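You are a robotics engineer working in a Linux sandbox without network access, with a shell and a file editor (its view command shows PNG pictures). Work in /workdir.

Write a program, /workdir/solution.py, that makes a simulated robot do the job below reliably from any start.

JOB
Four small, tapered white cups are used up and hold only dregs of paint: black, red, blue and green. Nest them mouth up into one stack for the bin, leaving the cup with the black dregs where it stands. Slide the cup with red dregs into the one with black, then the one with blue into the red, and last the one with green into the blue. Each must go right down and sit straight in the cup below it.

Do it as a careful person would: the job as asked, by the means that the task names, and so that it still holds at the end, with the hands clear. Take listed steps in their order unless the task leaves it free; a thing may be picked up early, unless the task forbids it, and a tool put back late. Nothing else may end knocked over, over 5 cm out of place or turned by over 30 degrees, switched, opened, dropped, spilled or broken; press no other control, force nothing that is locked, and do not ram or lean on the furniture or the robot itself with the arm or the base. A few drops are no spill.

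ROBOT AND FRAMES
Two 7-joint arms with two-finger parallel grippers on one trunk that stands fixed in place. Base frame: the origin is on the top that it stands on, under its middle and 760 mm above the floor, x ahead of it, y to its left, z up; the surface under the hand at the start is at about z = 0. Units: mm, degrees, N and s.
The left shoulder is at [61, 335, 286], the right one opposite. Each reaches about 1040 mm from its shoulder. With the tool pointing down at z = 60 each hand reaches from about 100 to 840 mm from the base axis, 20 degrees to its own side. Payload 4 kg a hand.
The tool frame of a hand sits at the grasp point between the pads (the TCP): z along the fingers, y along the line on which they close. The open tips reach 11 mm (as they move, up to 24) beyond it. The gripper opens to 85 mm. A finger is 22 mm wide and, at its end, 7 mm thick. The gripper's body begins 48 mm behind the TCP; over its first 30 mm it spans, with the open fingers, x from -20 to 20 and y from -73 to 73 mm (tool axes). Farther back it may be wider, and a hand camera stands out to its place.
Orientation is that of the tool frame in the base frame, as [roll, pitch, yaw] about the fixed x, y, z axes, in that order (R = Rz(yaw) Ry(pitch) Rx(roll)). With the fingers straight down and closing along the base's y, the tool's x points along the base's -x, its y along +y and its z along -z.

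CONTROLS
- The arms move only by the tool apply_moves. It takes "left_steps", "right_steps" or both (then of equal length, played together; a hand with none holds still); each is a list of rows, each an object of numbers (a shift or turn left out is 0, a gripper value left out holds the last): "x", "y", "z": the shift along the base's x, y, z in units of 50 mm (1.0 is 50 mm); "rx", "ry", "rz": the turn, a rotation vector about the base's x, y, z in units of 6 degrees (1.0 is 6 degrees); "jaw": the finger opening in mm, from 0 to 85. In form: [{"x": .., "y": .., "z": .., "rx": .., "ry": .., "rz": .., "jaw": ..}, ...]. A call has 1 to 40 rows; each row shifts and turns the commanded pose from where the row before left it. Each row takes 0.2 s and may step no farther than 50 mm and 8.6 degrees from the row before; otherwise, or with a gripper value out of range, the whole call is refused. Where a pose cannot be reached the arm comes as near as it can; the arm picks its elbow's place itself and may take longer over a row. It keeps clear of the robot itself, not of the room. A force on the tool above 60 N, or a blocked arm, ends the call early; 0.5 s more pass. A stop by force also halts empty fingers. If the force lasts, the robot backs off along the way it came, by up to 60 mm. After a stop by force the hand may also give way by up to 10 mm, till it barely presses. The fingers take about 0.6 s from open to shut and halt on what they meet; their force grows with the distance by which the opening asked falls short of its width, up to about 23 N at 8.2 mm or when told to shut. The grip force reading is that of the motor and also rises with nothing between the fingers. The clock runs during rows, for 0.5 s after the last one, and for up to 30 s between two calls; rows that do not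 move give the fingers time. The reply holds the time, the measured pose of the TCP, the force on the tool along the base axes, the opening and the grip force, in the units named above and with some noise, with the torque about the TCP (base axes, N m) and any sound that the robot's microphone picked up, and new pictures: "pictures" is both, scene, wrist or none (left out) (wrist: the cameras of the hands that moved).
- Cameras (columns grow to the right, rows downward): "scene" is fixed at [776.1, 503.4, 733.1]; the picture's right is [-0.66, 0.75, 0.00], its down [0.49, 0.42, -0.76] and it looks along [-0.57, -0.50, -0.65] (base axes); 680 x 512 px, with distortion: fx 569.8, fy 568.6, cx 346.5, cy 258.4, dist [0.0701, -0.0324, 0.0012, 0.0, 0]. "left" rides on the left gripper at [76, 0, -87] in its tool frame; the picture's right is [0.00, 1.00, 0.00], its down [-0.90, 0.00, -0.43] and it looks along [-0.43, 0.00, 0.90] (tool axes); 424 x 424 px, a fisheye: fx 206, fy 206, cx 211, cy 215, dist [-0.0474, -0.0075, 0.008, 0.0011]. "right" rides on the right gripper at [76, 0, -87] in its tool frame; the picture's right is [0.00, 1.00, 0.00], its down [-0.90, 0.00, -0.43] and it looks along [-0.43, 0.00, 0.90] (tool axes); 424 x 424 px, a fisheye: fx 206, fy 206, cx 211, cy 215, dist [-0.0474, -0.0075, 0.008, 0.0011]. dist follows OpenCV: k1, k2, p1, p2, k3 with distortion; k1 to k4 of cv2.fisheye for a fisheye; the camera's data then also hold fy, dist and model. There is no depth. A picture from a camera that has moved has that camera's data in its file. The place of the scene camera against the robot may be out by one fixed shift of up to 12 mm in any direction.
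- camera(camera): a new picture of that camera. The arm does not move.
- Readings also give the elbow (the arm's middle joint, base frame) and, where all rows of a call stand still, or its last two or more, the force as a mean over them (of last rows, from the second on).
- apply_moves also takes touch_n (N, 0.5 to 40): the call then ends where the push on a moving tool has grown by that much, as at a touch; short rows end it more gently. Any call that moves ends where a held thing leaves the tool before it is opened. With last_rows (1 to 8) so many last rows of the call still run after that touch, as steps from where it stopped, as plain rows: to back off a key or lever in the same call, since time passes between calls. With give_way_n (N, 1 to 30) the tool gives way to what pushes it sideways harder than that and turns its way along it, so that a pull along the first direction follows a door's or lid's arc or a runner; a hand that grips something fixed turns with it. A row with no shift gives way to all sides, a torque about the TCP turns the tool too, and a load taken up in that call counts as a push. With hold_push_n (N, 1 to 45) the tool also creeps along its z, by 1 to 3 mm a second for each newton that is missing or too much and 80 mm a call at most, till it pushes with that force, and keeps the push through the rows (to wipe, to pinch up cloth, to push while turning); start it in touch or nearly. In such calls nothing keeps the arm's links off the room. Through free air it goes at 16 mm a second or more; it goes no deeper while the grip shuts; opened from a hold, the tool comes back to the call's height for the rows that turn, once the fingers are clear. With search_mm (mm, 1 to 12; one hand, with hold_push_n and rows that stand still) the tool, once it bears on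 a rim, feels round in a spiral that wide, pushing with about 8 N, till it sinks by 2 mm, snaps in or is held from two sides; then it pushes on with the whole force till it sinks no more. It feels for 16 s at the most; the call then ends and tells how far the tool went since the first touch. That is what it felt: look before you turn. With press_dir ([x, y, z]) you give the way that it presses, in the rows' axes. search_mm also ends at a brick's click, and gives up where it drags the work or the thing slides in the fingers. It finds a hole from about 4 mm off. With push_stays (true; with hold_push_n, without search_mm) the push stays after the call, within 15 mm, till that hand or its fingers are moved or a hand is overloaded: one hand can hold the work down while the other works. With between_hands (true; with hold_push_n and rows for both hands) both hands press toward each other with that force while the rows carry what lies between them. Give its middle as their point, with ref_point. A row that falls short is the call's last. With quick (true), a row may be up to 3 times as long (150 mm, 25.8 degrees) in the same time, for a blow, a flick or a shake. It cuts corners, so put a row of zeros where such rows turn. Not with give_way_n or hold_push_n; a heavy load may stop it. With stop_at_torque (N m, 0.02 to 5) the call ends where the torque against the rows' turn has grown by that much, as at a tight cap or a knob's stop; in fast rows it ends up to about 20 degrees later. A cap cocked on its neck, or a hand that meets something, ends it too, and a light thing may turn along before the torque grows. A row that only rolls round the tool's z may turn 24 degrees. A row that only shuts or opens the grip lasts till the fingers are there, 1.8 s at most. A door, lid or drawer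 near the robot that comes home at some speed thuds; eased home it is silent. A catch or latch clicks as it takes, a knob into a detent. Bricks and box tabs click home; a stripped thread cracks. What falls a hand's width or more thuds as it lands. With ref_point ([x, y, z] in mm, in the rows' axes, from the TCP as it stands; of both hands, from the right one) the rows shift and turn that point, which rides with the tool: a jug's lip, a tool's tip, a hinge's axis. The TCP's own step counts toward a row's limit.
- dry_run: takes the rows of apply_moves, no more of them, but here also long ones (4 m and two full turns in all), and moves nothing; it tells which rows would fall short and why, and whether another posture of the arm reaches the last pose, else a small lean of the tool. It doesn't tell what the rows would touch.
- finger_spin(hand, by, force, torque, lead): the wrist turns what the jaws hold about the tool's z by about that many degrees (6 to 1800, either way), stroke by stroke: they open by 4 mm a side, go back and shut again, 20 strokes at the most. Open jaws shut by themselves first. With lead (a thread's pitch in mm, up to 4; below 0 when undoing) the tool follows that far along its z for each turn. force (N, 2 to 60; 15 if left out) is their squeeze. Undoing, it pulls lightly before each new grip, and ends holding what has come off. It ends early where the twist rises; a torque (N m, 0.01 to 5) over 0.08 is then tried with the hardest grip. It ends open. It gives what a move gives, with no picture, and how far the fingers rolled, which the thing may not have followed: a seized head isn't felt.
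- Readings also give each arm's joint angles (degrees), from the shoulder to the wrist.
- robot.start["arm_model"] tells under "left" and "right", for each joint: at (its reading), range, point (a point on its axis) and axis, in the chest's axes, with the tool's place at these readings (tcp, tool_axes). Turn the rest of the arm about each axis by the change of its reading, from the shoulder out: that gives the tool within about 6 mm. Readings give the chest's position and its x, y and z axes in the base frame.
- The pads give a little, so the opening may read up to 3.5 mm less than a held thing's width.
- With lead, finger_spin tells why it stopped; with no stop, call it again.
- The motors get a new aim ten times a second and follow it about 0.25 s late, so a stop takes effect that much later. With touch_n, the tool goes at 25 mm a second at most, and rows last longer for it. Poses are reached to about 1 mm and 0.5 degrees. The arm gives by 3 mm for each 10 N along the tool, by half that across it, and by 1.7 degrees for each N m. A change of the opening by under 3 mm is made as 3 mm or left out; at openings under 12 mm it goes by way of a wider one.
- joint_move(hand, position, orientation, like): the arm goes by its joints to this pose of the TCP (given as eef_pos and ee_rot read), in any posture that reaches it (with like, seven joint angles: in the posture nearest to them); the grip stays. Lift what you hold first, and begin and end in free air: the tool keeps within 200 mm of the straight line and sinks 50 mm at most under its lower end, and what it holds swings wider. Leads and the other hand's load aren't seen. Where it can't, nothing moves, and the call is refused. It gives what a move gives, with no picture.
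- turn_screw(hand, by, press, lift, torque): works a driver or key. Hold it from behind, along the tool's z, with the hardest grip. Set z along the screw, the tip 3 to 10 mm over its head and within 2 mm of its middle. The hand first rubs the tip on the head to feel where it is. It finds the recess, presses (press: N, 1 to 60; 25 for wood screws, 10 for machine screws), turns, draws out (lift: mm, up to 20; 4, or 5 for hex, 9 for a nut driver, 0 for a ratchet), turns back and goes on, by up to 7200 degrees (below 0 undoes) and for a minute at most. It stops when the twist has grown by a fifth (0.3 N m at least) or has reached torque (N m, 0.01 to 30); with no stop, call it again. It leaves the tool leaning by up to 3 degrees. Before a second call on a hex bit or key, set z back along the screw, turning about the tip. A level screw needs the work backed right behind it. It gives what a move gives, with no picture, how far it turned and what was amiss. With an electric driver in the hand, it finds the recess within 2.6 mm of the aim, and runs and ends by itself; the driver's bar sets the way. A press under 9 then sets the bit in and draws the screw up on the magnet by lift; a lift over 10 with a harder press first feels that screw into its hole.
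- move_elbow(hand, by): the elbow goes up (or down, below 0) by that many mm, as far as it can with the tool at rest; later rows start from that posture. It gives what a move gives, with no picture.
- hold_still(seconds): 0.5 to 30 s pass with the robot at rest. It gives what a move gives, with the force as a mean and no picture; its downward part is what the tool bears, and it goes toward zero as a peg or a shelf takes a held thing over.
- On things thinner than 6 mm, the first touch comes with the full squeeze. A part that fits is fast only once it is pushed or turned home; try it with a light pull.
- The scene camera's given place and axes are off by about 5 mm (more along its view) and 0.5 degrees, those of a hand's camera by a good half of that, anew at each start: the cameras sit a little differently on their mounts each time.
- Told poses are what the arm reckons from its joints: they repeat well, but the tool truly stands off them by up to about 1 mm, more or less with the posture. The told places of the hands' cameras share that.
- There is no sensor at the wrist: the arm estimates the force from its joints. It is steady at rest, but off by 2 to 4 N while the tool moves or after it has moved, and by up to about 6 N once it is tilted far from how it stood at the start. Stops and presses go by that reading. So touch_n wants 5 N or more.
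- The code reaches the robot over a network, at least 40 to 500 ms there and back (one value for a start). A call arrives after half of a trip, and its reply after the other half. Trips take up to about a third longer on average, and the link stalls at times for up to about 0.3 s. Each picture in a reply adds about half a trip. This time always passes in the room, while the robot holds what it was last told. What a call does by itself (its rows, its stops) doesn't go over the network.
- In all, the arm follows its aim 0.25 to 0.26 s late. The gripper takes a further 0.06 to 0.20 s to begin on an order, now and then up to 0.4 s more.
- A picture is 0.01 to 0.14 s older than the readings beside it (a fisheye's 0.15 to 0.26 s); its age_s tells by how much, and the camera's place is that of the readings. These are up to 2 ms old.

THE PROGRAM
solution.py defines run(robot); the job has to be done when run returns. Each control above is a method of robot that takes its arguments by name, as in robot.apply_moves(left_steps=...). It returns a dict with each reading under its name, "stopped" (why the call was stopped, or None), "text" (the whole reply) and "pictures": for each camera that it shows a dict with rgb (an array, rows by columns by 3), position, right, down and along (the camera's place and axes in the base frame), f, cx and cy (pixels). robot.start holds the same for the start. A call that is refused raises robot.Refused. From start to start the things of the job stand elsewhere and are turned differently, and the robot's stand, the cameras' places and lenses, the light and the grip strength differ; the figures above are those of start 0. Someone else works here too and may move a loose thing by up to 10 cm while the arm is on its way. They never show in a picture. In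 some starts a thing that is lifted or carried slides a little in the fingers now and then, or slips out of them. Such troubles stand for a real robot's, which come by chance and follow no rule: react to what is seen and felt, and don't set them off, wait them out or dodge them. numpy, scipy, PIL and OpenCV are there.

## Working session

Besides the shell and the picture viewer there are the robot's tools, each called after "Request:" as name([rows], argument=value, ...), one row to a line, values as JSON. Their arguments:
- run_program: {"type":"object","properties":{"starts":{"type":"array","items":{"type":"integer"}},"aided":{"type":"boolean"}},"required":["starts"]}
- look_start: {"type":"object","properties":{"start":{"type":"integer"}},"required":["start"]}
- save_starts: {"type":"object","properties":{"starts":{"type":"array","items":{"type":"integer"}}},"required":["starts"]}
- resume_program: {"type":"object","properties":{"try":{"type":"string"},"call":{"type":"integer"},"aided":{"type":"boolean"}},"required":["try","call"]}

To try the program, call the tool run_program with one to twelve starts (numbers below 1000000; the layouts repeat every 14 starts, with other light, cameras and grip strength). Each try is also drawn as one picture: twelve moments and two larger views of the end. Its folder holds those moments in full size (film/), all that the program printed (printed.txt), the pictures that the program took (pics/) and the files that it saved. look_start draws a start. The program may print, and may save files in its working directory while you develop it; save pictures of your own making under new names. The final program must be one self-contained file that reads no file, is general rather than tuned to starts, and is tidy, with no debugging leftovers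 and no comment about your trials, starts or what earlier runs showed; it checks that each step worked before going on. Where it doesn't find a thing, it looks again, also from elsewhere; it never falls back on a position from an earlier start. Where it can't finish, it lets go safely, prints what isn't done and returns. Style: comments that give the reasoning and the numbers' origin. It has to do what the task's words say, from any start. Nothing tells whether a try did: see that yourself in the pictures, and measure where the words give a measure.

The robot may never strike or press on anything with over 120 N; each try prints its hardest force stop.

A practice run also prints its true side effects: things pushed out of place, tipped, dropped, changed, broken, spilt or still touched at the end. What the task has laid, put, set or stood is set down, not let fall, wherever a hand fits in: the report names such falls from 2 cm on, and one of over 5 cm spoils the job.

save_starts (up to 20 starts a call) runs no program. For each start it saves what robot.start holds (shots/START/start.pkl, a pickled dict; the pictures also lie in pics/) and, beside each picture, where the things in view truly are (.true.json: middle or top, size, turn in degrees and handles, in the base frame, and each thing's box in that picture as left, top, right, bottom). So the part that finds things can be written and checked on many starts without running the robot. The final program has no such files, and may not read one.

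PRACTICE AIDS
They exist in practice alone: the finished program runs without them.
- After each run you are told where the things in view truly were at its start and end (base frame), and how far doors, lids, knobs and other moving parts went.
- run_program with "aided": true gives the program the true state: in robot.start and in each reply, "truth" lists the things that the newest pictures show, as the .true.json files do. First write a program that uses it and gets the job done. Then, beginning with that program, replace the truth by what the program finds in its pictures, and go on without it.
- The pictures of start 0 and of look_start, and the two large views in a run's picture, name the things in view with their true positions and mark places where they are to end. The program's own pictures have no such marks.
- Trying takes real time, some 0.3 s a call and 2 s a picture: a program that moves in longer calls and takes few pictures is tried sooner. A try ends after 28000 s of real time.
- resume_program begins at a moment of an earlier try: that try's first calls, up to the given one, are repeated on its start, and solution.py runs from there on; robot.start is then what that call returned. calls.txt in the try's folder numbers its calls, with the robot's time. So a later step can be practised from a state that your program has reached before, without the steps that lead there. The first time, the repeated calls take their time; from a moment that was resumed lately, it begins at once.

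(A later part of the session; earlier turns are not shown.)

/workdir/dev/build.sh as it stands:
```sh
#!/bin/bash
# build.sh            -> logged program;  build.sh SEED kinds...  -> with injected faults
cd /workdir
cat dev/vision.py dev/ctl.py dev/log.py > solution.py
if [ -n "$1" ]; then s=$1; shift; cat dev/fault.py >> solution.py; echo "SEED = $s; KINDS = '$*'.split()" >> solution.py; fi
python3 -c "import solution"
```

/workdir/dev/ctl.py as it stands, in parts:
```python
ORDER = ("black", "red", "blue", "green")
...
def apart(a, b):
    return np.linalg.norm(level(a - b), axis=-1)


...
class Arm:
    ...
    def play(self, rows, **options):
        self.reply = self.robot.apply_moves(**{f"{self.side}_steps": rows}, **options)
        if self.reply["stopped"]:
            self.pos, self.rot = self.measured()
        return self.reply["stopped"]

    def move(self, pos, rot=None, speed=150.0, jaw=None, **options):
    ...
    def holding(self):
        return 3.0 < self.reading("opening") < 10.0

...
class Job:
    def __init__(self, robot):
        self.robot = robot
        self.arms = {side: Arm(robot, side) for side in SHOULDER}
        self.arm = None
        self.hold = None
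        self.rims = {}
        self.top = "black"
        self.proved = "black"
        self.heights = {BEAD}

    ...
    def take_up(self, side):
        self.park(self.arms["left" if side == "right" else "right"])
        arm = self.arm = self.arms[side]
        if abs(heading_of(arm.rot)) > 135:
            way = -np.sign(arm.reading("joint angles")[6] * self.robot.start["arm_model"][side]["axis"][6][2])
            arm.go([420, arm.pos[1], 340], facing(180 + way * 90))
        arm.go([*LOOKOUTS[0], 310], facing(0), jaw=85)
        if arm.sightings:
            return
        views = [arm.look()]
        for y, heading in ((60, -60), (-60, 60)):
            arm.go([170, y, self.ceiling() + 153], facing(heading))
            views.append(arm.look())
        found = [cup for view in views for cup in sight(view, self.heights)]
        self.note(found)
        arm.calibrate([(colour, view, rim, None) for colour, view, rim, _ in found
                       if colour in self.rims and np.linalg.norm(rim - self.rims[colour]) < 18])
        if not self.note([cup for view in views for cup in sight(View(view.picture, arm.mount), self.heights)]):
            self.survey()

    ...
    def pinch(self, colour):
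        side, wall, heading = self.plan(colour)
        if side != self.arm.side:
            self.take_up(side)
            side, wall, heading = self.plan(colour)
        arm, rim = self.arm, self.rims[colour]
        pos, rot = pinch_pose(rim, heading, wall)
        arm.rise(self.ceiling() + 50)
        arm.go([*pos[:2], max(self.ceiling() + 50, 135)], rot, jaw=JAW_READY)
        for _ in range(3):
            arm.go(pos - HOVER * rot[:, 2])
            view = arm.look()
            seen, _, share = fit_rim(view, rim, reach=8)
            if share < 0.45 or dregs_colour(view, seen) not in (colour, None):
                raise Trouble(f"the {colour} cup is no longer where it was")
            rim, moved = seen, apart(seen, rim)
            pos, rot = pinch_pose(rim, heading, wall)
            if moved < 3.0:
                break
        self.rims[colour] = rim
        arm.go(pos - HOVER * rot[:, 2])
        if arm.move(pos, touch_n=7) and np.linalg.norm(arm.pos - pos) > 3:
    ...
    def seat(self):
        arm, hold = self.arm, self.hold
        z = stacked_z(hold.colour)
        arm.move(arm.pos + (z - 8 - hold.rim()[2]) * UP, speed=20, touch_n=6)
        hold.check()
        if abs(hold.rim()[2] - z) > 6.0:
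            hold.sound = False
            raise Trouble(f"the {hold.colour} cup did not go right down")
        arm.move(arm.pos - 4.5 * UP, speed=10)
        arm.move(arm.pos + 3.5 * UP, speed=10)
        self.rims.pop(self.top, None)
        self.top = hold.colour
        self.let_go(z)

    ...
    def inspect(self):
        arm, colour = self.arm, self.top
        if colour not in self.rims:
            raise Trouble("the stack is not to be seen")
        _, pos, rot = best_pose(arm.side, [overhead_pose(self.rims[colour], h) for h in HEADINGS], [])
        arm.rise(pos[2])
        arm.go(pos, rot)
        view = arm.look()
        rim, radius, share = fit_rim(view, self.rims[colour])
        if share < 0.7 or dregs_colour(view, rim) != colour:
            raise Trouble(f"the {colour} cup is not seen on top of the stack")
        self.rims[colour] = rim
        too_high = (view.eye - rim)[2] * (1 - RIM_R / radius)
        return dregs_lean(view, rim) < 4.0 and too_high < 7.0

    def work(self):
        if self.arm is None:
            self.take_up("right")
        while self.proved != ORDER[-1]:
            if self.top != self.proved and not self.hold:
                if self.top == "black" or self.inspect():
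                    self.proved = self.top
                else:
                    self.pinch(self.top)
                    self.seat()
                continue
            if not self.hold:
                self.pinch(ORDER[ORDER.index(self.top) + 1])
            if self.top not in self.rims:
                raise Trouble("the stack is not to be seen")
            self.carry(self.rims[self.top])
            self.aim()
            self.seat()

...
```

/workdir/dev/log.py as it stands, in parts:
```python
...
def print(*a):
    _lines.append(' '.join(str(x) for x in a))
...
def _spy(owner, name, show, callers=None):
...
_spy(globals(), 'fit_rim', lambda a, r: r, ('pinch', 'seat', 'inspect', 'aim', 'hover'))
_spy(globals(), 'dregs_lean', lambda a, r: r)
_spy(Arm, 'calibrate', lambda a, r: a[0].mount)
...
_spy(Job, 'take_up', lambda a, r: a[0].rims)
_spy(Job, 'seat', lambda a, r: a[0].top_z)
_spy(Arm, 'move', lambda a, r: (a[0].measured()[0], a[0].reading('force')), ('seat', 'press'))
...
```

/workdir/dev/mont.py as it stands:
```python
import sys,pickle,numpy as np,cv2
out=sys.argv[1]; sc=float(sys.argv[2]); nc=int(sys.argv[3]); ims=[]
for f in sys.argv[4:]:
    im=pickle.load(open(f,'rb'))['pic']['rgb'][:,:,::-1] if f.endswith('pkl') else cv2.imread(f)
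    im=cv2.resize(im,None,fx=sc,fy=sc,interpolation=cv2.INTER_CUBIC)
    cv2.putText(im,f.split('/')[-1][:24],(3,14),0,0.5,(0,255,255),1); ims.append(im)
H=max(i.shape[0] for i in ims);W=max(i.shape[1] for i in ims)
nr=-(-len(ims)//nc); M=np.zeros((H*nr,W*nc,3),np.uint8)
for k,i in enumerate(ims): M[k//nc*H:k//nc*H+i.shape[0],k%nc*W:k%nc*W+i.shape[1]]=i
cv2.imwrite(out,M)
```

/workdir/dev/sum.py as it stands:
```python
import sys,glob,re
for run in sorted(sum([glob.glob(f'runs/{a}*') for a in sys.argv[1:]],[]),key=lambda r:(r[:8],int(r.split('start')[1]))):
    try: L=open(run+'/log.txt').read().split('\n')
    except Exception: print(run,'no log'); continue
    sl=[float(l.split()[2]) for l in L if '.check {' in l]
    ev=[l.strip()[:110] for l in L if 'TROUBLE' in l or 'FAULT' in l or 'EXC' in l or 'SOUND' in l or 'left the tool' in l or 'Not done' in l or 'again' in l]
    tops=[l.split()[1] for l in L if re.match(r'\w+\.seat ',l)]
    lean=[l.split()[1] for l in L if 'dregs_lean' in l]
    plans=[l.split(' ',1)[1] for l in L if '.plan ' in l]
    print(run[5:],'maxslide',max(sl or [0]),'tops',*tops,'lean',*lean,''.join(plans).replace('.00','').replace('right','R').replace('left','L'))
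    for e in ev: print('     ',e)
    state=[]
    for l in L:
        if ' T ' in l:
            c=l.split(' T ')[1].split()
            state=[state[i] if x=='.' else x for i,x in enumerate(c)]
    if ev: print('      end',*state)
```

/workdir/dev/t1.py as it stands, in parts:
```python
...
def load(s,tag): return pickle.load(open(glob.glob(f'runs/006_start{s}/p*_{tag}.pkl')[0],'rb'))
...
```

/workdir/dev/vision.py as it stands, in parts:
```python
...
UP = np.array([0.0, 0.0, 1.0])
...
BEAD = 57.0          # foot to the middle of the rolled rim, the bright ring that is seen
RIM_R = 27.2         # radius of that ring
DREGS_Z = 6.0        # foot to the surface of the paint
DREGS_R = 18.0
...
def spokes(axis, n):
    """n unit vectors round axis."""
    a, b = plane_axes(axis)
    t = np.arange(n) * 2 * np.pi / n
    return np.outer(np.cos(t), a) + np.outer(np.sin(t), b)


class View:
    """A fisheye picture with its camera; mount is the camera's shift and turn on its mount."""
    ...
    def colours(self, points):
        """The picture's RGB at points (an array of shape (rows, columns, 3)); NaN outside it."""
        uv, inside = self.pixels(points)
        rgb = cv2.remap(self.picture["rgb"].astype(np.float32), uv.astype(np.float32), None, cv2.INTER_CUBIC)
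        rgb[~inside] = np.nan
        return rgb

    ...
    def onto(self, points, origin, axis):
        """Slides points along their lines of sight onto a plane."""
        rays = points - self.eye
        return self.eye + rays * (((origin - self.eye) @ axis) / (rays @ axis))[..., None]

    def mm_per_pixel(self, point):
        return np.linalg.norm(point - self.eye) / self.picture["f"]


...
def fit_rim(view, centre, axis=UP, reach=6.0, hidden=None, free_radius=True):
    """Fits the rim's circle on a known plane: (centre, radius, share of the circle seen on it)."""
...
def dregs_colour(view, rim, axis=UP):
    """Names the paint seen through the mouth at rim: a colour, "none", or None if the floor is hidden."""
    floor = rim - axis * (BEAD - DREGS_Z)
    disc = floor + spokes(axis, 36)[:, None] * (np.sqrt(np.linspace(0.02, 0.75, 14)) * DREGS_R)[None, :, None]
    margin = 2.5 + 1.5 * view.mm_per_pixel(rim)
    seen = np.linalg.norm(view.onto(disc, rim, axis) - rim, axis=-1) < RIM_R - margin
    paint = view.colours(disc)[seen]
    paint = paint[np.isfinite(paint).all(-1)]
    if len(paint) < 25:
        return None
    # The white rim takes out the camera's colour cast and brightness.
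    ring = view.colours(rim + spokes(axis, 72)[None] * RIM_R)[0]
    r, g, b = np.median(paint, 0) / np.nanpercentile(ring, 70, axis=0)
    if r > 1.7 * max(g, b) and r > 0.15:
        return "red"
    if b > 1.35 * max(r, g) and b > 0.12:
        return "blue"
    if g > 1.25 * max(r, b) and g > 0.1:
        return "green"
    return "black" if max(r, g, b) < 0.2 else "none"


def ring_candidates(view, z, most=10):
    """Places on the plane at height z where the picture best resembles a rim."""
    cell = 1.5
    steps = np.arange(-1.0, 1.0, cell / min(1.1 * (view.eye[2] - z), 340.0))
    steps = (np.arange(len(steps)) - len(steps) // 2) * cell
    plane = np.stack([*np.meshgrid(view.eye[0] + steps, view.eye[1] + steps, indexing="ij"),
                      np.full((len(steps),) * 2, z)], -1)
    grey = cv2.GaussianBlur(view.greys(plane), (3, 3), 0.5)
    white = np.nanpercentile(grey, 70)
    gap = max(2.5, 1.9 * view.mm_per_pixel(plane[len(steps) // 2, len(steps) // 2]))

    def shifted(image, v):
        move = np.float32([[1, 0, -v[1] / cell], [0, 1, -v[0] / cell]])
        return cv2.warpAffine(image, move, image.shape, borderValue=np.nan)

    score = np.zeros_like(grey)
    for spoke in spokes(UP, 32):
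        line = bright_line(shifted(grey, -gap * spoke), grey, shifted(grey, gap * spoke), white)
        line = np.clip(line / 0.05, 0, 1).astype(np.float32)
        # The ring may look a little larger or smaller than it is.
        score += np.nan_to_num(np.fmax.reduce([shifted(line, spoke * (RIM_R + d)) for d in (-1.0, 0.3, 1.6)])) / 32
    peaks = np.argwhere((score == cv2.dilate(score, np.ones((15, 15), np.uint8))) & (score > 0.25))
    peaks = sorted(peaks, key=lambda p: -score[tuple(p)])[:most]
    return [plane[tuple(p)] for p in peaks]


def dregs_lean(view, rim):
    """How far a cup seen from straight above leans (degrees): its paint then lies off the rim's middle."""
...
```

Request:
run_program(starts=[28,29,30,31,32,33,34,35], aided=true)

```text
start 28: the program ran to its end; ended at 111 s after 65 calls; force stops 0; side effects: none; picture: runs/014_start28/film.png
truly, at the start (base frame, mm): small cup middle [230.0, -80.0, 29.0], turned -90.0 degrees; black paint cup middle [202.0, 78.0, 29.0], turned 3.0 degrees; small cup middle [220.0, 180.0, 29.0], turned -90.0 degrees; small cup middle [130.0, 120.0, 29.0], turned -90.0 degrees; gold stirring stick middle [460.0, 23.0, 92.0], turned -145.0 degrees; gold paint cup middle [474.0, 32.0, 69.0], turned -90.0 degrees; hair dryer middle [359.0, 407.0, 24.0], turned -50.0 degrees; riser block middle [377.0, -74.0, 12.0], turned -91.0 degrees; nozzle cap middle [597.0, -199.0, 154.0], turned -90.0 degrees; canvas middle [500.0, 50.0, 31.0], turned -90.0 degrees; white paint cup middle [590.0, 480.0, 59.0], turned -90.0 degrees; gold paint flip lid middle [473.0, -290.0, 98.0], turned to -0.0 degrees (shut 0.0, open 150.0); riser block middle [377.0, 173.0, 12.0], turned -94.0 degrees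; flip-top cap middle [473.0, -290.0, 88.0], turned -168.0 degrees; screw cap middle [433.0, -364.0, 133.0], turned -162.0 degrees; squeeze bottle middle [597.0, -198.0, 69.0], turned -90.0 degrees
truly, at the end (base frame, mm): small cup middle [202.0, 76.0, 55.0], turned -119.0 degrees; black paint cup middle [202.0, 77.0, 29.0], turned 10.0 degrees; small cup middle [202.0, 76.0, 82.0], turned -82.0 degrees; small cup middle [202.0, 76.0, 109.0], turned -93.0 degrees; hair dryer middle [359.0, 407.0, 24.0], turned -50.0 degrees; hair dryer switch middle [387.0, 383.0, 25.0], slid to -0.0 (shut 0.0, open 20.0); gold stirring stick middle [460.0, 23.0, 92.0], turned -145.0 degrees; riser block middle [377.0, 173.0, 12.0], turned -94.0 degrees; white paint cup middle [590.0, 480.0, 59.0], turned -90.0 degrees; riser block middle [377.0, -74.0, 12.0], turned -91.0 degrees; gold paint cup middle [474.0, 32.0, 69.0], turned -90.0 degrees; canvas middle [500.0, 50.0, 31.0], turned -90.0 degrees; sponge middle [555.0, 635.0, 16.0]; hair dryer cord middle [699.0, 379.0, 17.0]; paper towel middle [285.0, 653.0, 1.0], its own corners [[207.0, 700.0, 0.0], [207.0, 700.0, 1.0], [346.0, 719.0, 1.0], [346.0, 719.0, 0.0]], 54% lying open
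truly, parts that move: gold paint flip lid turns from 0 (shut) to 150 (open) degrees: -0 at the start, -0 to -0 on the way, -0 at the end; spray bottle trigger turns from 0 (shut) to 20 (open) degrees: -0 at the start, -0 to -0 on the way, -0 at the end; hair dryer switch slides from 0 (shut) to 20 (open) mm: -0 at the start, -0 to -0 on the way, -0 at the end

start 29: the program ran to its end; ended at 114 s after 82 calls; force stops 0; side effects: none; picture: runs/014_start29/film.png
truly, at the start (base frame, mm): small cup middle [216.0, -122.0, 29.0], turned 38.0 degrees; black paint cup middle [166.0, -3.0, 29.0], turned 172.0 degrees; small cup middle [200.0, 176.0, 29.0], turned 91.0 degrees; small cup middle [103.0, 78.0, 29.0], turned -157.0 degrees; gold stirring stick middle [460.0, -27.0, 92.0], turned -145.0 degrees; gold paint cup middle [474.0, -18.0, 69.0], turned -90.0 degrees; nozzle cap middle [597.0, -249.0, 154.0], turned -90.0 degrees; canvas middle [500.0, 0.0, 31.0], turned -90.0 degrees; riser block middle [377.0, -124.0, 12.0], turned -91.0 degrees; squeeze bottle middle [597.0, -248.0, 69.0], turned -90.0 degrees; gold paint flip lid middle [473.0, -340.0, 98.0], turned to -0.0 degrees (shut 0.0, open 150.0); flip-top cap middle [473.0, -340.0, 88.0], turned -168.0 degrees; absorbent pad middle [556.0, 1.0, 1.0], its own corners [[279.0, 274.0, 1.0], [273.0, -265.0, 1.0], [833.0, -271.0, 1.0], [839.0, 268.0, 1.0]], 100% lying open; metallic gold paint bottle middle [473.0, -340.0, 46.0], turned -168.0 degrees; hair dryer middle [359.0, 357.0, 24.0], turned -50.0 degrees; hair dryer switch middle [387.0, 333.0, 25.0], slid to -0.0 (shut 0.0, open 20.0)
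truly, at the end (base frame, mm): small cup middle [161.0, 7.0, 55.0], turned 25.0 degrees; black paint cup middle [161.0, 7.0, 29.0], turned 173.0 degrees; small cup middle [161.0, 7.0, 82.0], turned 91.0 degrees; small cup middle [161.0, 7.0, 109.0], turned -155.0 degrees; hair dryer middle [359.0, 357.0, 24.0], turned -50.0 degrees; hair dryer switch middle [387.0, 333.0, 25.0], slid to -0.0 (shut 0.0, open 20.0); white paint cup middle [590.0, 430.0, 59.0], turned -90.0 degrees; gold stirring stick middle [460.0, -27.0, 92.0], turned -145.0 degrees; riser block middle [377.0, 123.0, 12.0], turned -94.0 degrees; riser block middle [377.0, -124.0, 12.0], turned -91.0 degrees; spray bottle trigger middle [687.0, 646.0, 225.0], turned to -0.0 degrees (shut 0.0, open 20.0); gold paint cup middle [474.0, -18.0, 69.0], turned -90.0 degrees; sponge middle [555.0, 585.0, 16.0]; paper towel middle [285.0, 603.0, 1.0], its own corners [[207.0, 650.0, 0.0], [207.0, 650.0, 1.0], [346.0, 669.0, 1.0], [346.0, 669.0, 0.0]], 54% lying open; canvas middle [500.0, 0.0, 31.0], turned -90.0 degrees; hair dryer cord middle [699.0, 329.0, 17.0]
truly, parts that move: gold paint flip lid turns from 0 (shut) to 150 (open) degrees: -0 at the start, -0 to -0 on the way, -0 at the end; hair dryer switch slides from 0 (shut) to 20 (open) mm: -0 at the start, -0 to -0 on the way, -0 at the end; spray bottle trigger turns from 0 (shut) to 20 (open) degrees: -0 at the start, -0 to -0 on the way, -0 at the end

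start 30: the program ran to its end; ended at 169 s after 124 calls; force stops 0; side effects: cup tipped; picture: runs/014_start30/film.png
truly, at the start (base frame, mm): small cup middle [237.0, -144.0, 29.0], turned 176.0 degrees; black paint cup middle [198.0, -3.0, 29.0], turned 104.0 degrees; small cup middle [197.0, 142.0, 29.0], turned -171.0 degrees; small cup middle [102.0, 80.0, 29.0], turned 31.0 degrees; gold stirring stick middle [460.0, -28.0, 92.0], turned -145.0 degrees; nozzle cap middle [597.0, -249.0, 154.0], turned -90.0 degrees; gold paint cup middle [474.0, -18.0, 69.0], turned -90.0 degrees; gold paint flip lid middle [473.0, -340.0, 98.0], turned to -0.0 degrees (shut 0.0, open 150.0); flip-top cap middle [473.0, -340.0, 88.0], turned -168.0 degrees; riser block middle [377.0, -124.0, 12.0], turned -91.0 degrees; squeeze bottle middle [597.0, -249.0, 69.0], turned -90.0 degrees; canvas middle [500.0, 0.0, 31.0], turned -90.0 degrees; screw cap middle [433.0, -414.0, 133.0], turned -162.0 degrees; riser block middle [377.0, 123.0, 12.0], turned -94.0 degrees; metallic gold paint bottle middle [473.0, -340.0, 46.0], turned -168.0 degrees; hair dryer switch middle [388.0, 333.0, 25.0], slid to -0.0 (shut 0.0, open 20.0)
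truly, at the end (base frame, mm): small cup middle [198.0, -3.0, 55.0], turned 175.0 degrees; black paint cup middle [198.0, -3.0, 29.0], turned 104.0 degrees; small cup middle [198.0, -3.0, 82.0], turned -169.0 degrees; small cup middle [116.0, 173.0, 29.0], turned -6.0 degrees; hair dryer middle [359.0, 357.0, 24.0], turned -50.0 degrees; hair dryer switch middle [388.0, 333.0, 25.0], slid to -0.0 (shut 0.0, open 20.0); white paint cup middle [590.0, 430.0, 59.0], turned -90.0 degrees; spray bottle trigger middle [688.0, 645.0, 225.0], turned to -0.0 degrees (shut 0.0, open 20.0); sponge middle [555.0, 585.0, 16.0]; gold stirring stick middle [460.0, -28.0, 92.0], turned -145.0 degrees; paper towel middle [285.0, 603.0, 1.0], its own corners [[208.0, 650.0, 0.0], [208.0, 650.0, 1.0], [346.0, 669.0, 1.0], [346.0, 669.0, 0.0]], 54% lying open; gold paint cup middle [474.0, -18.0, 69.0], turned -90.0 degrees; hair dryer cord middle [699.0, 329.0, 17.0]
truly, parts that move: gold paint flip lid turns from 0 (shut) to 150 (open) degrees: -0 at the start, -0 to -0 on the way, -0 at the end; hair dryer switch slides from 0 (shut) to 20 (open) mm: -0 at the start, -0 to -0 on the way, -0 at the end; spray bottle trigger turns from 0 (shut) to 20 (open) degrees: -0 at the start, -0 to -0 on the way, -0 at the end

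start 31: the program ran to its end; ended at 148 s after 105 calls; force stops 0; side effects: cup tipped; picture: runs/014_start31/film.png
truly, at the start (base frame, mm): small cup middle [229.0, -149.0, 29.0], turned -15.0 degrees; black paint cup middle [195.0, 3.0, 29.0], turned -37.0 degrees; small cup middle [216.0, 139.0, 29.0], turned -36.0 degrees; small cup middle [102.0, 37.0, 29.0], turned -56.0 degrees; gold stirring stick middle [460.0, -27.0, 92.0], turned -145.0 degrees; riser block middle [377.0, 123.0, 12.0], turned -94.0 degrees; gold paint cup middle [474.0, -18.0, 69.0], turned -90.0 degrees; hair dryer switch middle [387.0, 333.0, 25.0], slid to -0.0 (shut 0.0, open 20.0); canvas middle [500.0, 0.0, 31.0], turned -90.0 degrees; white paint cup middle [590.0, 430.0, 59.0], turned -90.0 degrees; hair dryer middle [359.0, 357.0, 24.0], turned -50.0 degrees; absorbent pad middle [556.0, 1.0, 1.0], its own corners [[279.0, 274.0, 1.0], [273.0, -265.0, 1.0], [833.0, -271.0, 1.0], [839.0, 268.0, 1.0]], 100% lying open; riser block middle [377.0, -124.0, 12.0], turned -91.0 degrees; hair dryer cord middle [699.0, 329.0, 17.0]; nozzle cap middle [597.0, -249.0, 154.0], turned -90.0 degrees; gold paint flip lid middle [473.0, -340.0, 98.0], turned to -0.0 degrees (shut 0.0, open 150.0)
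truly, at the end (base frame, mm): small cup middle [196.0, 2.0, 55.0], turned -19.0 degrees; black paint cup middle [196.0, 2.0, 29.0], turned -39.0 degrees; small cup middle [296.0, 131.0, 23.0], turned -63.0 degrees; small cup middle [102.0, 37.0, 29.0], turned -56.0 degrees; hair dryer middle [359.0, 357.0, 24.0], turned -50.0 degrees; hair dryer switch middle [387.0, 333.0, 25.0], slid to -0.0 (shut 0.0, open 20.0); white paint cup middle [590.0, 430.0, 59.0], turned -90.0 degrees; spray bottle trigger middle [687.0, 646.0, 225.0], turned to -0.0 degrees (shut 0.0, open 20.0); riser block middle [377.0, 123.0, 12.0], turned -94.0 degrees; sponge middle [555.0, 585.0, 16.0]; gold stirring stick middle [461.0, -28.0, 91.0], turned -145.0 degrees; paper towel middle [285.0, 603.0, 1.0], its own corners [[207.0, 650.0, 0.0], [207.0, 650.0, 1.0], [346.0, 669.0, 1.0], [346.0, 669.0, 0.0]], 54% lying open; hair dryer cord middle [699.0, 329.0, 17.0]; gold paint cup middle [475.0, -18.0, 69.0], turned -90.0 degrees
truly, parts that move: hair dryer switch slides from 0 (shut) to 20 (open) mm: -0 at the start, -0 to -0 on the way, -0 at the end; gold paint flip lid turns from 0 (shut) to 150 (open) degrees: -0 at the start, -0 to -0 on the way, -0 at the end; spray bottle trigger turns from 0 (shut) to 20 (open) degrees: -0 at the start, -0 to -0 on the way, -0 at the end

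start 32: the program ran to its end; ended at 103 s after 65 calls; force stops 0; side effects: none; picture: runs/014_start32/film.png
truly, at the start (base frame, mm): small cup middle [222.0, -100.0, 29.0], turned -135.0 degrees; black paint cup middle [220.0, 0.0, 29.0], turned -90.0 degrees; small cup middle [207.0, 145.0, 29.0], turned 95.0 degrees; small cup middle [139.0, 26.0, 29.0], turned 93.0 degrees; nozzle cap middle [597.0, -249.0, 154.0], turned -90.0 degrees; gold stirring stick middle [460.0, -28.0, 92.0], turned -145.0 degrees; gold paint flip lid middle [473.0, -340.0, 98.0], turned to -0.0 degrees (shut 0.0, open 150.0); flip-top cap middle [473.0, -340.0, 88.0], turned -168.0 degrees; screw cap middle [433.0, -414.0, 133.0], turned -162.0 degrees; gold paint cup middle [474.0, -18.0, 69.0], turned -90.0 degrees; hair dryer switch middle [388.0, 333.0, 25.0], slid to -0.0 (shut 0.0, open 20.0); squeeze bottle middle [597.0, -249.0, 69.0], turned -90.0 degrees; metallic gold paint bottle middle [473.0, -340.0, 46.0], turned -168.0 degrees; white paint cup middle [590.0, 430.0, 59.0], turned -90.0 degrees; hair dryer middle [359.0, 357.0, 24.0], turned -50.0 degrees; canvas middle [500.0, 0.0, 31.0], turned -90.0 degrees
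truly, at the end (base frame, mm): small cup middle [220.0, 0.0, 56.0], turned -156.0 degrees; black paint cup middle [220.0, 0.0, 29.0], turned -88.0 degrees; small cup middle [220.0, 0.0, 82.0], turned 96.0 degrees; small cup middle [220.0, 0.0, 108.0], turned 76.0 degrees; gold stirring stick middle [460.0, -28.0, 92.0], turned -145.0 degrees; hair dryer middle [359.0, 357.0, 24.0], turned -50.0 degrees; hair dryer switch middle [388.0, 333.0, 25.0], slid to -0.0 (shut 0.0, open 20.0); white paint cup middle [590.0, 430.0, 59.0], turned -90.0 degrees; gold paint cup middle [474.0, -18.0, 69.0], turned -90.0 degrees; canvas middle [500.0, 0.0, 31.0], turned -90.0 degrees; spray bottle trigger middle [688.0, 645.0, 225.0], turned to -0.0 degrees (shut 0.0, open 20.0); sponge middle [555.0, 585.0, 16.0]; paper towel middle [285.0, 603.0, 1.0], its own corners [[208.0, 650.0, 0.0], [208.0, 650.0, 1.0], [346.0, 669.0, 1.0], [346.0, 669.0, 0.0]], 54% lying open; hair dryer cord middle [699.0, 329.0, 17.0]; absorbent pad middle [556.0, 1.0, 1.0], its own corners [[279.0, 274.0, 1.0], [273.0, -265.0, 1.0], [833.0, -271.0, 1.0], [839.0, 268.0, 1.0]], 100% lying open
truly, parts that move: gold paint flip lid turns from 0 (shut) to 150 (open) degrees: -0 at the start, -0 to -0 on the way, -0 at the end; hair dryer switch slides from 0 (shut) to 20 (open) mm: -0 at the start, -0 to -0 on the way, -0 at the end; spray bottle trigger turns from 0 (shut) to 20 (open) degrees: -0 at the start, -0 to -0 on the way, -0 at the end

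start 33: the program ran to its end; ended at 178 s after 113 calls; force stops 0; side effects: cup tipped; picture: runs/014_start33/film.png
truly, at the start (base frame, mm): small cup middle [230.0, -130.0, 29.0], turned -90.0 degrees; black paint cup middle [202.0, 38.0, 29.0], turned 95.0 degrees; small cup middle [238.0, 162.0, 29.0], turned -95.0 degrees; small cup middle [122.0, 55.0, 29.0], turned 112.0 degrees; nozzle cap middle [597.0, -249.0, 154.0], turned -90.0 degrees; gold stirring stick middle [460.0, -28.0, 92.0], turned -145.0 degrees; gold paint flip lid middle [473.0, -340.0, 98.0], turned to -0.0 degrees (shut 0.0, open 150.0); gold paint cup middle [474.0, -18.0, 69.0], turned -90.0 degrees; flip-top cap middle [473.0, -340.0, 88.0], turned -168.0 degrees; screw cap middle [433.0, -414.0, 133.0], turned -162.0 degrees; squeeze bottle middle [597.0, -249.0, 69.0], turned -90.0 degrees; hair dryer middle [359.0, 357.0, 24.0], turned -50.0 degrees; canvas middle [500.0, 0.0, 31.0], turned -90.0 degrees; metallic gold paint bottle middle [473.0, -340.0, 46.0], turned -168.0 degrees; silicone oil bottle middle [433.0, -414.0, 70.0], turned -162.0 degrees; white paint cup middle [590.0, 430.0, 59.0], turned -90.0 degrees
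truly, at the end (base frame, mm): small cup middle [204.0, 38.0, 55.0], turned -87.0 degrees; black paint cup middle [204.0, 38.0, 29.0], turned 95.0 degrees; small cup middle [252.0, 147.0, 23.0], turned -39.0 degrees; small cup middle [122.0, 55.0, 29.0], turned 112.0 degrees; hair dryer middle [359.0, 357.0, 24.0], turned -50.0 degrees; white paint cup middle [590.0, 430.0, 59.0], turned -90.0 degrees; sponge middle [555.0, 585.0, 16.0]; gold stirring stick middle [460.0, -28.0, 92.0], turned -145.0 degrees; paper towel middle [285.0, 603.0, 1.0], its own corners [[208.0, 650.0, 0.0], [208.0, 650.0, 1.0], [346.0, 669.0, 1.0], [346.0, 669.0, 0.0]], 54% lying open; hair dryer cord middle [699.0, 329.0, 17.0]; gold paint cup middle [474.0, -18.0, 69.0], turned -90.0 degrees
truly, parts that move: gold paint flip lid turns from 0 (shut) to 150 (open) degrees: -0 at the start, -0 to -0 on the way, -0 at the end; hair dryer switch slides from 0 (shut) to 20 (open) mm: -0 at the start, -0 to -0 on the way, -0 at the end

start 34: the program ran to its end; ended at 121 s after 65 calls; force stops 0; side effects: none; picture: runs/014_start34/film.png
truly, at the start (base frame, mm): small cup middle [230.0, -80.0, 29.0], turned -90.0 degrees; black paint cup middle [206.0, 76.0, 29.0], turned 141.0 degrees; small cup middle [235.0, 201.0, 29.0], turned 171.0 degrees; small cup middle [130.0, 120.0, 29.0], turned -90.0 degrees; gold stirring stick middle [460.0, 22.0, 92.0], turned -145.0 degrees; white paint cup middle [590.0, 480.0, 59.0], turned -90.0 degrees; hair dryer middle [359.0, 407.0, 24.0], turned -50.0 degrees; gold paint cup middle [474.0, 32.0, 69.0], turned -90.0 degrees; hair dryer switch middle [388.0, 383.0, 25.0], slid to -0.0 (shut 0.0, open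 20.0); canvas middle [500.0, 50.0, 31.0], turned -90.0 degrees; nozzle cap middle [597.0, -199.0, 154.0], turned -90.0 degrees; spray bottle trigger middle [688.0, 695.0, 225.0], turned to -0.0 degrees (shut 0.0, open 20.0); sponge middle [555.0, 635.0, 16.0]; gold paint flip lid middle [473.0, -290.0, 98.0], turned to -0.0 degrees (shut 0.0, open 150.0); riser block middle [377.0, 173.0, 12.0], turned -94.0 degrees; flip-top cap middle [473.0, -290.0, 88.0], turned -168.0 degrees
truly, at the end (base frame, mm): small cup middle [205.0, 75.0, 55.0], turned -86.0 degrees; black paint cup middle [205.0, 75.0, 29.0], turned 141.0 degrees; small cup middle [205.0, 75.0, 80.0], turned 172.0 degrees; small cup middle [205.0, 75.0, 107.0], turned -93.0 degrees; hair dryer middle [359.0, 407.0, 24.0], turned -50.0 degrees; hair dryer switch middle [388.0, 383.0, 25.0], slid to -0.0 (shut 0.0, open 20.0); gold stirring stick middle [460.0, 22.0, 92.0], turned -145.0 degrees; riser block middle [377.0, 173.0, 12.0], turned -94.0 degrees; white paint cup middle [590.0, 480.0, 59.0], turned -90.0 degrees; gold paint cup middle [474.0, 32.0, 69.0], turned -90.0 degrees; canvas middle [500.0, 50.0, 31.0], turned -90.0 degrees; sponge middle [555.0, 635.0, 16.0]; hair dryer cord middle [699.0, 379.0, 17.0]; paper towel middle [285.0, 653.0, 1.0], its own corners [[208.0, 700.0, 0.0], [208.0, 700.0, 1.0], [346.0, 719.0, 1.0], [346.0, 719.0, 0.0]], 54% lying open
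truly, parts that move: hair dryer switch slides from 0 (shut) to 20 (open) mm: -0 at the start, -0 to -0 on the way, -0 at the end; spray bottle trigger turns from 0 (shut) to 20 (open) degrees: -0 at the start, -0 to -0 on the way, -0 at the end; gold paint flip lid turns from 0 (shut) to 150 (open) degrees: -0 at the start, -0 to -0 on the way, -0 at the end

start 35: the program ran to its end; ended at 108 s after 81 calls; force stops 0; side effects: none; picture: runs/014_start35/film.png
truly, at the start (base frame, mm): small cup middle [224.0, -98.0, 29.0], turned 36.0 degrees; black paint cup middle [220.0, 50.0, 29.0], turned -90.0 degrees; small cup middle [186.0, 189.0, 29.0], turned -139.0 degrees; small cup middle [115.0, 74.0, 29.0], turned -93.0 degrees; gold stirring stick middle [460.0, 23.0, 92.0], turned -145.0 degrees; gold paint cup middle [474.0, 32.0, 69.0], turned -90.0 degrees; riser block middle [377.0, -74.0, 12.0], turned -91.0 degrees; hair dryer middle [359.0, 407.0, 24.0], turned -50.0 degrees; nozzle cap middle [597.0, -199.0, 154.0], turned -90.0 degrees; canvas middle [500.0, 50.0, 31.0], turned -90.0 degrees; gold paint flip lid middle [473.0, -290.0, 98.0], turned to -0.0 degrees (shut 0.0, open 150.0); white paint cup middle [590.0, 480.0, 59.0], turned -90.0 degrees; flip-top cap middle [473.0, -290.0, 88.0], turned -168.0 degrees; riser block middle [377.0, 173.0, 12.0], turned -94.0 degrees; screw cap middle [433.0, -364.0, 133.0], turned -162.0 degrees; squeeze bottle middle [597.0, -198.0, 69.0], turned -90.0 degrees
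truly, at the end (base frame, mm): small cup middle [221.0, 51.0, 55.0], turned 36.0 degrees; black paint cup middle [221.0, 51.0, 29.0], turned -91.0 degrees; small cup middle [221.0, 51.0, 81.0], turned -139.0 degrees; small cup middle [221.0, 51.0, 107.0], turned -91.0 degrees; gold stirring stick middle [460.0, 23.0, 92.0], turned -145.0 degrees; hair dryer middle [359.0, 407.0, 24.0], turned -50.0 degrees; hair dryer switch middle [387.0, 383.0, 25.0], slid to -0.0 (shut 0.0, open 20.0); riser block middle [377.0, 173.0, 12.0], turned -94.0 degrees; riser block middle [377.0, -74.0, 12.0], turned -91.0 degrees; gold paint cup middle [474.0, 32.0, 69.0], turned -90.0 degrees; white paint cup middle [590.0, 480.0, 59.0], turned -90.0 degrees; canvas middle [500.0, 50.0, 31.0], turned -90.0 degrees; sponge middle [555.0, 635.0, 16.0]; hair dryer cord middle [699.0, 379.0, 17.0]; absorbent pad middle [556.0, 51.0, 1.0], its own corners [[279.0, 324.0, 1.0], [273.0, -215.0, 1.0], [833.0, -221.0, 1.0], [839.0, 318.0, 1.0]], 100% lying open; paper towel middle [285.0, 653.0, 1.0], its own corners [[207.0, 700.0, 0.0], [207.0, 700.0, 1.0], [346.0, 719.0, 1.0], [346.0, 719.0, 0.0]], 54% lying open
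truly, parts that move: gold paint flip lid turns from 0 (shut) to 150 (open) degrees: -0 at the start, -0 to -0 on the way, -0 at the end; spray bottle trigger turns from 0 (shut) to 20 (open) degrees: -0 at the start, -0 to -0 on the way, -0 at the end; hair dryer switch slides from 0 (shut) to 20 (open) mm: -0 at the start, -0 to -0 on the way, -0 at the end
```

```bash
cd /workdir && python3 dev/sum.py 014
```

```text
014_start28 maxslide 3.46 tops ? ? lean 0.95 0.47 0.57 (red (R 1 0))(blue (R -1 0))(green (R -1 0))
      FAULT over 1
      TROUBLE the red cup slipped out
      end 202,76,55/1 202,77,29/0 202,76,82/1 202,76,109/1
014_start29 maxslide 1.36 tops ? ? ? lean 0.48 0.70 0.59 (red (R -1 0))(red (R 1 10))(blue (R 1 0))(green (R -1 0))
      FAULT way 1
      TROUBLE the red cup slipped out
      end 161,7,55/0 161,7,29/0 161,7,82/0 161,7,109/0
014_start30 maxslide -0.1 tops ? ? lean 0.06 0.39 (red (R -1 0))(blue (R 1 0))(green (R -1 0))(green None)(green None)(green None)(green None)(green None)
      FAULT way 3
      TROUBLE the green cup slipped out
      TROUBLE the green cup is not to be seen
      TROUBLE the green cup is not to be seen
      TROUBLE the green cup is not to be seen
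      TROUBLE the green cup is not to be seen
      TROUBLE the green cup is not to be seen
      end 198,-3,55/0 198,-3,29/0 198,-3,82/0 116,173,29/180
014_start31 maxslide 4.81 tops ? lean 0.18 (red (R -1 0))(blue (R 1 0))(blue None)(blue None)(blue None)(blue None)(blue None)
      FAULT lift 2
      TROUBLE the blue cup slipped out
      TROUBLE the blue cup is not to be seen
      TROUBLE the blue cup is not to be seen
      TROUBLE the blue cup is not to be seen
      TROUBLE the blue cup is not to be seen
      TROUBLE the blue cup is not to be seen
      end 196,2,55/0 196,2,29/0 296,131,23/83 102,37,29/0
014_start32 maxslide 3.6 tops ? ? lean 0.19 0.43 0.44 (red (R 1 20))(blue (R 1 0))(green (R -1 10))
      FAULT over 3
      TROUBLE the green cup slipped out
      end 220,0,56/0 220,0,29/0 220,0,82/0 220,0,108/0
014_start33 maxslide -0.11 tops ? lean 0.38 0.48 (red (R -1 0))(blue (R -1 0))(red (R 1 0))(blue None)(blue None)(blue None)(blue None)
      FAULT way 2
      TROUBLE the blue cup slipped out
      TROUBLE the red cup is no longer where it was
      TROUBLE the blue cup is not to be seen
      TROUBLE the blue cup is not to be seen
      TROUBLE the blue cup is not to be seen
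      TROUBLE the blue cup is not to be seen
      end 204,38,55/0 204,38,29/0 252,147,23/83 122,55,29/0
014_start34 maxslide 0.98 tops ? ? lean 0.52 0.50 0.40 (red (R 1 0))(blue (R -1 0))(green (R -1 0))
      FAULT over 1
      TROUBLE the red cup slipped out
      end 205,75,55/0 205,75,29/0 205,75,80/0 205,75,107/0
014_start35 maxslide 0.8 tops ? ? ? lean 0.46 1.15 0.62 (red (R -1 0))(blue (R 1 0))(blue (R -1 0))(green (R -1 0))
      FAULT lift 2
      TROUBLE the blue cup slipped out
      end 221,51,55/0 221,51,29/0 221,51,81/0 221,51,107/1
```

```bash
cd /workdir && sed -n '/slipped out/,/no longer/p' runs/014_start33/log.txt | cut -c1-200; ls runs/014_start33/*.pkl | sed -n 9,16p; python3 dev/mont.py dev/m0.png 1.0 3 runs/014_start33/p1{1,2,3}_right.pkl runs/014_start31/p1{1,2}_right.pkl runs/014_start30/p2{1,}*_right.pkl 2>&1 | tail -1;  python3 dev/mont.py dev/m0.png 1.0 3 runs/014_start33/p1{1,2,3}_right.pkl runs/014_start31/p1{1,5}_right.pkl runs/014_start30/p21_right.pkl
```

```text
TROUBLE the blue cup slipped out
      #43 pic 12
      #45 pic 13
      #47 pic 14
      #49 pic 15
      #51 pic 16
      #53 pic 17
recover.survey {black [124.6  56.1  57. ] red [203.5  40.8  57. ] green [123.2  55.8  57. ]}
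pinch.plan (red (right 1 0.00))
      #56 pic 18
pinch.fit_rim ([204.   37.3  57. ] 27.71 0.35)
TROUBLE the red cup is no longer where it was
runs/014_start33/p09_right.pkl
runs/014_start33/p10_right.pkl
runs/014_start33/p11_right.pkl
runs/014_start33/p12_right.pkl
runs/014_start33/p13_right.pkl
runs/014_start33/p14_right.pkl
runs/014_start33/p15_right.pkl
runs/014_start33/p16_right.pkl
```

View /workdir/dev/m0.png

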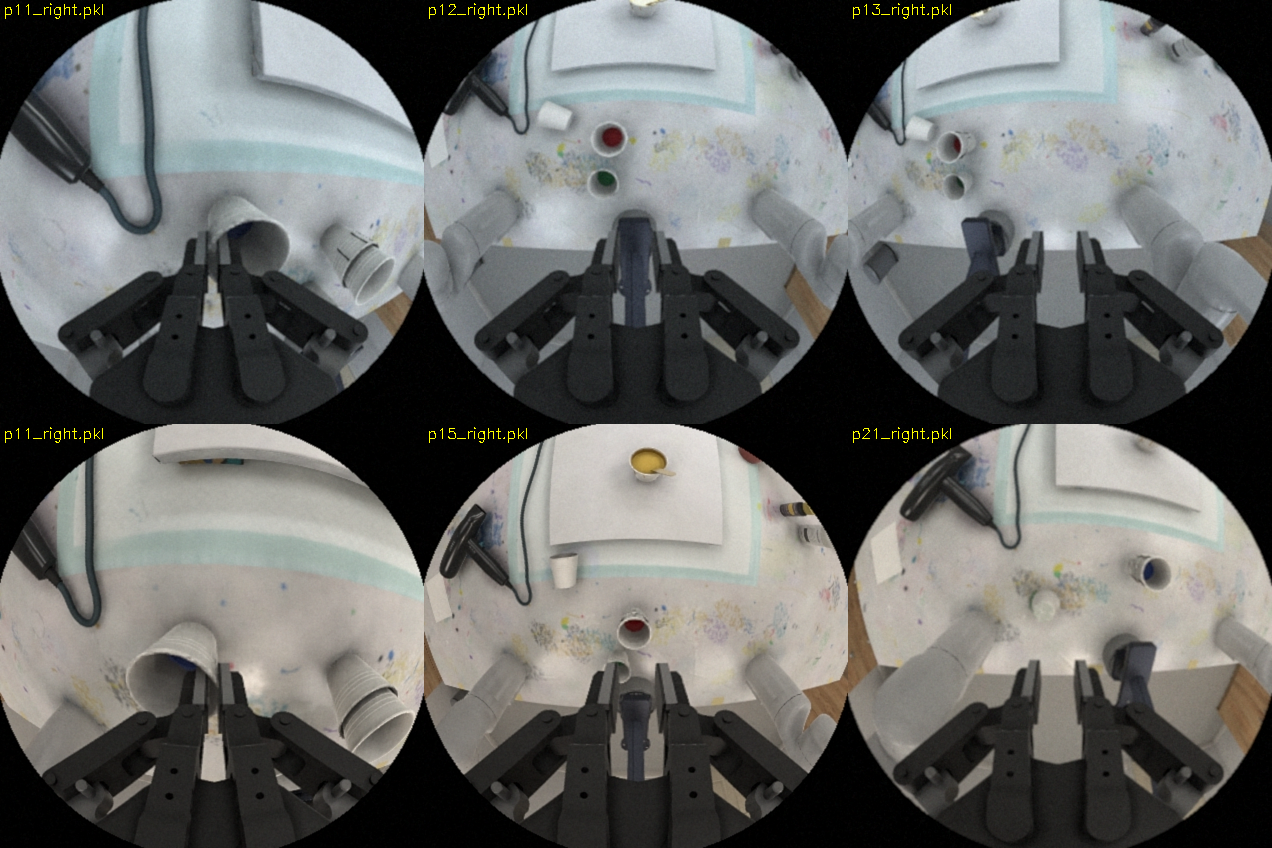

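```bash
cd /workdir && cat > dev/t5.py <<'E'
# colour of every truly visible rim against how much of the paint is seen
import sys,glob,pickle,re
exec(open('dev/vision.py').read()+open('dev/ctl.py').read())
np.set_printoptions(suppress=True, precision=2, linewidth=200)
R=[]
for f in sorted(sum([glob.glob(f'runs/{a}*/p*.pkl') for a in sys.argv[1:]],[])):
    d=pickle.load(open(f,'rb'))
    if d['hand']=='scene' or d['last'][d['hand']+'_opening']<15: continue
    v=View(d['pic'],np.zeros(6))
    T=[t for t in d['truth'] if t['name'] in('small cup','black paint cup')]
    if len(T)!=4: continue
    P=[np.array(t['centre'])+28*UP for t in T]
    for c,p,t in zip(('red','black','blue','green'),P,T):
        if t['tilt']>5 or any(apart(p,q)<10 and q[2]>p[2] for q in P): continue
        rim,rad,sh=fit_rim(v,p,reach=9)
        if sh<0.5: continue
        floor = rim - UP * (BEAD - DREGS_Z)
        disc = floor + spokes(UP, 36)[:, None] * (np.sqrt(np.linspace(0.02, 0.75, 14)) * DREGS_R)[None, :, None]
        seen = np.linalg.norm(v.onto(disc, rim, UP) - rim, axis=-1) < RIM_R - 2.5 - 1.5 * v.mm_per_pixel(rim)
        if seen.sum()<10: continue
        ring = v.colours(rim + spokes(UP, 72)[None] * RIM_R)[0]
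        rgb=np.nanmedian(v.colours(disc)[seen], 0) / np.nanpercentile(ring, 70, axis=0)
        R.append((c,dregs_colour(v,rim),seen.mean(),rgb,f,v.eye[2]-rim[2]))
print(len(R))
for r in R:
    if r[1] not in (r[0],None): print(r[0],r[1],round(r[2],2),r[3],r[4],int(r[5]))
for c in ORDER:
    for lo,hi in ((0,.1),(.1,.2),(.2,.4),(.4,1.1)):
        X=np.array([r[3] for r in R if r[0]==c and lo<=r[2]<hi])
        if len(X):
            k=X.argmax(1); ratio=X.max(1)/np.sort(X,1)[:,1]
            print(c,lo,len(X),'max',np.percentile(X.max(1),[0,50,100]),'ratio',np.percentile(ratio,[0,50,100]))
E
python3 dev/t5.py 011 012 013 014
```

```text
799
black none 1.0 [0.21 0.22 0.22] runs/011_start7/p03_right.pkl 239
black none 1.0 [0.22 0.22 0.23] runs/012_start12/p02_right.pkl 238
black none 1.0 [0.22 0.22 0.23] runs/012_start7/p03_right.pkl 239
red none 0.38 [0.39 0.24 0.25] runs/012_start9/p03_right.pkl 239
red none 0.39 [0.42 0.25 0.27] runs/013_start19/p03_right.pkl 240
red none 0.38 [0.42 0.26 0.26] runs/013_start23/p03_right.pkl 239
black none 1.0 [0.23 0.23 0.24] runs/013_start26/p02_right.pkl 238
green none 0.09 [0.3  0.37 0.29] runs/014_start31/p15_right.pkl 338
green none 0.09 [0.31 0.39 0.32] runs/014_start31/p21_right.pkl 338
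green none 0.09 [0.33 0.41 0.35] runs/014_start31/p27_right.pkl 338
green none 0.09 [0.3  0.37 0.31] runs/014_start31/p33_right.pkl 338
green none 0.09 [0.28 0.36 0.3 ] runs/014_start31/p39_right.pkl 338
red none 0.4 [0.44 0.29 0.3 ] runs/014_start33/p03_right.pkl 239
green none 0.18 [0.35 0.48 0.39] runs/014_start33/p15_right.pkl 339
green none 0.12 [0.15 0.2  0.17] runs/014_start33/p16_right.pkl 338
green none 0.18 [0.31 0.42 0.34] runs/014_start33/p22_right.pkl 339
green none 0.18 [0.36 0.45 0.39] runs/014_start33/p29_right.pkl 339
green none 0.18 [0.36 0.46 0.4 ] runs/014_start33/p35_right.pkl 339
green none 0.18 [0.38 0.48 0.42] runs/014_start33/p41_right.pkl 339
black none 1.0 [0.2 0.2 0.2] runs/014_start35/p03_right.pkl 238
black 0.4 97 max [0.03 0.1  0.24] ratio [1.   1.02 1.27]
red 0 7 max [0.28 0.28 0.31] ratio [1.9  2.21 3.46]
red 0.1 12 max [0.24 0.28 0.38] ratio [2.2  3.41 4.05]
red 0.2 49 max [0.3  0.35 0.47] ratio [1.54 2.59 2.79]
red 0.4 155 max [0.3  0.39 0.45] ratio [1.47 2.9  5.27]
blue 0 36 max [0.16 0.24 0.37] ratio [1.29 1.96 2.52]
blue 0.1 21 max [0.21 0.26 0.39] ratio [1.47 1.81 2.1 ]
blue 0.2 68 max [0.23 0.33 0.4 ] ratio [1.68 1.87 2.14]
blue 0.4 96 max [0.24 0.33 0.46] ratio [1.63 1.94 2.5 ]
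green 0 5 max [0.36 0.37 0.41] ratio [1.16 1.22 1.23]
green 0.1 20 max [0.19 0.23 0.48] ratio [1.14 1.32 1.62]
green 0.2 34 max [0.19 0.23 0.27] ratio [1.42 1.51 1.64]
green 0.4 199 max [0.21 0.26 0.31] ratio [1.4  1.53 1.86]
```

```bash
cd /workdir && cat >> dev/t5.py <<'E'
print()
for c in ORDER:
    for lo,hi in ((.1,.2),(.2,.4),(.4,1.1)):
        X=np.array([r[3] for r in R if r[0]==c and lo<=r[2]<hi])
        if len(X):
            S=np.sort(X,1)
            print(c,lo,len(X),'excess',np.percentile(S[:,2]-S[:,1],[0,2,50,100]).round(3)*100,'min',np.percentile(S[:,0],[0,50,100]),np.bincount(X.argmax(1),minlength=3))
E
python3 dev/t5.py 011 012 013 014 | tail -10
```

```text
black 0.4 97 excess [0.  0.  0.2 1.1] min [0.03 0.1  0.23] [27 17 53]
red 0.1 12 excess [16.3 16.6 19.6 21.9] min [0.06 0.08 0.17] [12  0  0]
red 0.2 49 excess [14.2 14.8 21.  28.2] min [0.1  0.13 0.26] [49  0  0]
red 0.4 155 excess [14.  19.9 26.1 33.5] min [0.05 0.13 0.29] [155   0   0]
blue 0.1 21 excess [ 6.7  7.2 13.  20.1] min [0.09 0.13 0.17] [ 0  0 21]
blue 0.2 68 excess [ 9.5 11.1 15.3 19.2] min [0.09 0.13 0.19] [ 0  0 68]
blue 0.4 96 excess [ 9.2 10.3 17.6 20.6] min [0.06 0.13 0.21] [ 0  0 96]
green 0.1 20 excess [3.2 3.7 6.6 8.7] min [0.12 0.14 0.38] [ 0 20  0]
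green 0.2 34 excess [6.7 6.7 7.6 9.2] min [0.1  0.12 0.15] [ 0 34  0]
green 0.4 199 excess [ 6.6  7.3  9.4 11.3] min [0.07 0.14 0.18] [  0 199   0]
```

```bash
cd /workdir && python3 - <<'E'
s=open('dev/vision.py').read()
a=s.index('    if len(paint) < 25:'); b=s.index('def ring_candidates')
s=s[:a]+'''    if len(paint) < 0.2 * seen.size:
        return None
    # The white rim takes out the camera's colour cast and brightness.
    ring = view.colours(rim + spokes(axis, 72)[None] * RIM_R)[0]
    rgb = np.median(paint, 0) / np.nanpercentile(ring, 70, axis=0)
    _, second, first = np.sort(rgb)
    if not second < 0.36:
        return "none"
    return ("red", "green", "blue")[rgb.argmax()] if first - second > 0.035 else "black"


'''+s[b:]
open('dev/vision.py','w').write(s)
s=open('dev/ctl.py').read()
s=s.replace('''        self.proved = "black"
''','''        self.proved = None
''').replace('''if self.top == "black" or self.inspect():''','''if self.inspect():''').replace('''        return dregs_lean(view, rim) < 4.0 and too_high < 7.0''','''        return colour == "black" or (dregs_lean(view, rim) < 4.0 and too_high < 7.0)''')
s=s.replace('''        arm.move(arm.pos + (z - 8 - hold.rim()[2]) * UP, speed=20, touch_n=6)
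''','''        for _ in range(3):
            arm.move(arm.pos + (z - 8 - hold.rim()[2]) * UP, speed=20, touch_n=6)
            if not 4.0 < hold.rim()[2] - z < 25.0:
                break
''').replace('''        arm = self.arm
        if not arm.holding():
            self.hold = None''','''        arm = self.arm
        arm.play([{}] * 3)
        if not arm.holding():
            self.hold = None''')
open('dev/ctl.py','w').write(s)
s=open('dev/log.py').read()
s=s.replace("_spy(Job, 'seat', lambda a, r: a[0].top_z)","_spy(Job, 'let_go', lambda a, r: a[1])")
s=s.replace("_spy(globals(), 'dregs_lean'","_spy(Job, 'inspect', lambda a, r: r)\n_spy(globals(), 'dregs_lean'")
open('dev/log.py','w').write(s)
E
dev/build.sh; python3 dev/t5.py 011 012 013 014 | head -5
```

```text
799
black 0.4 97 max [0.03 0.1  0.24] ratio [1.   1.02 1.27]
red 0 7 max [0.28 0.28 0.31] ratio [1.9  2.21 3.46]
red 0.1 12 max [0.24 0.28 0.38] ratio [2.2  3.41 4.05]
red 0.2 49 max [0.3  0.35 0.47] ratio [1.54 2.59 2.79]
```

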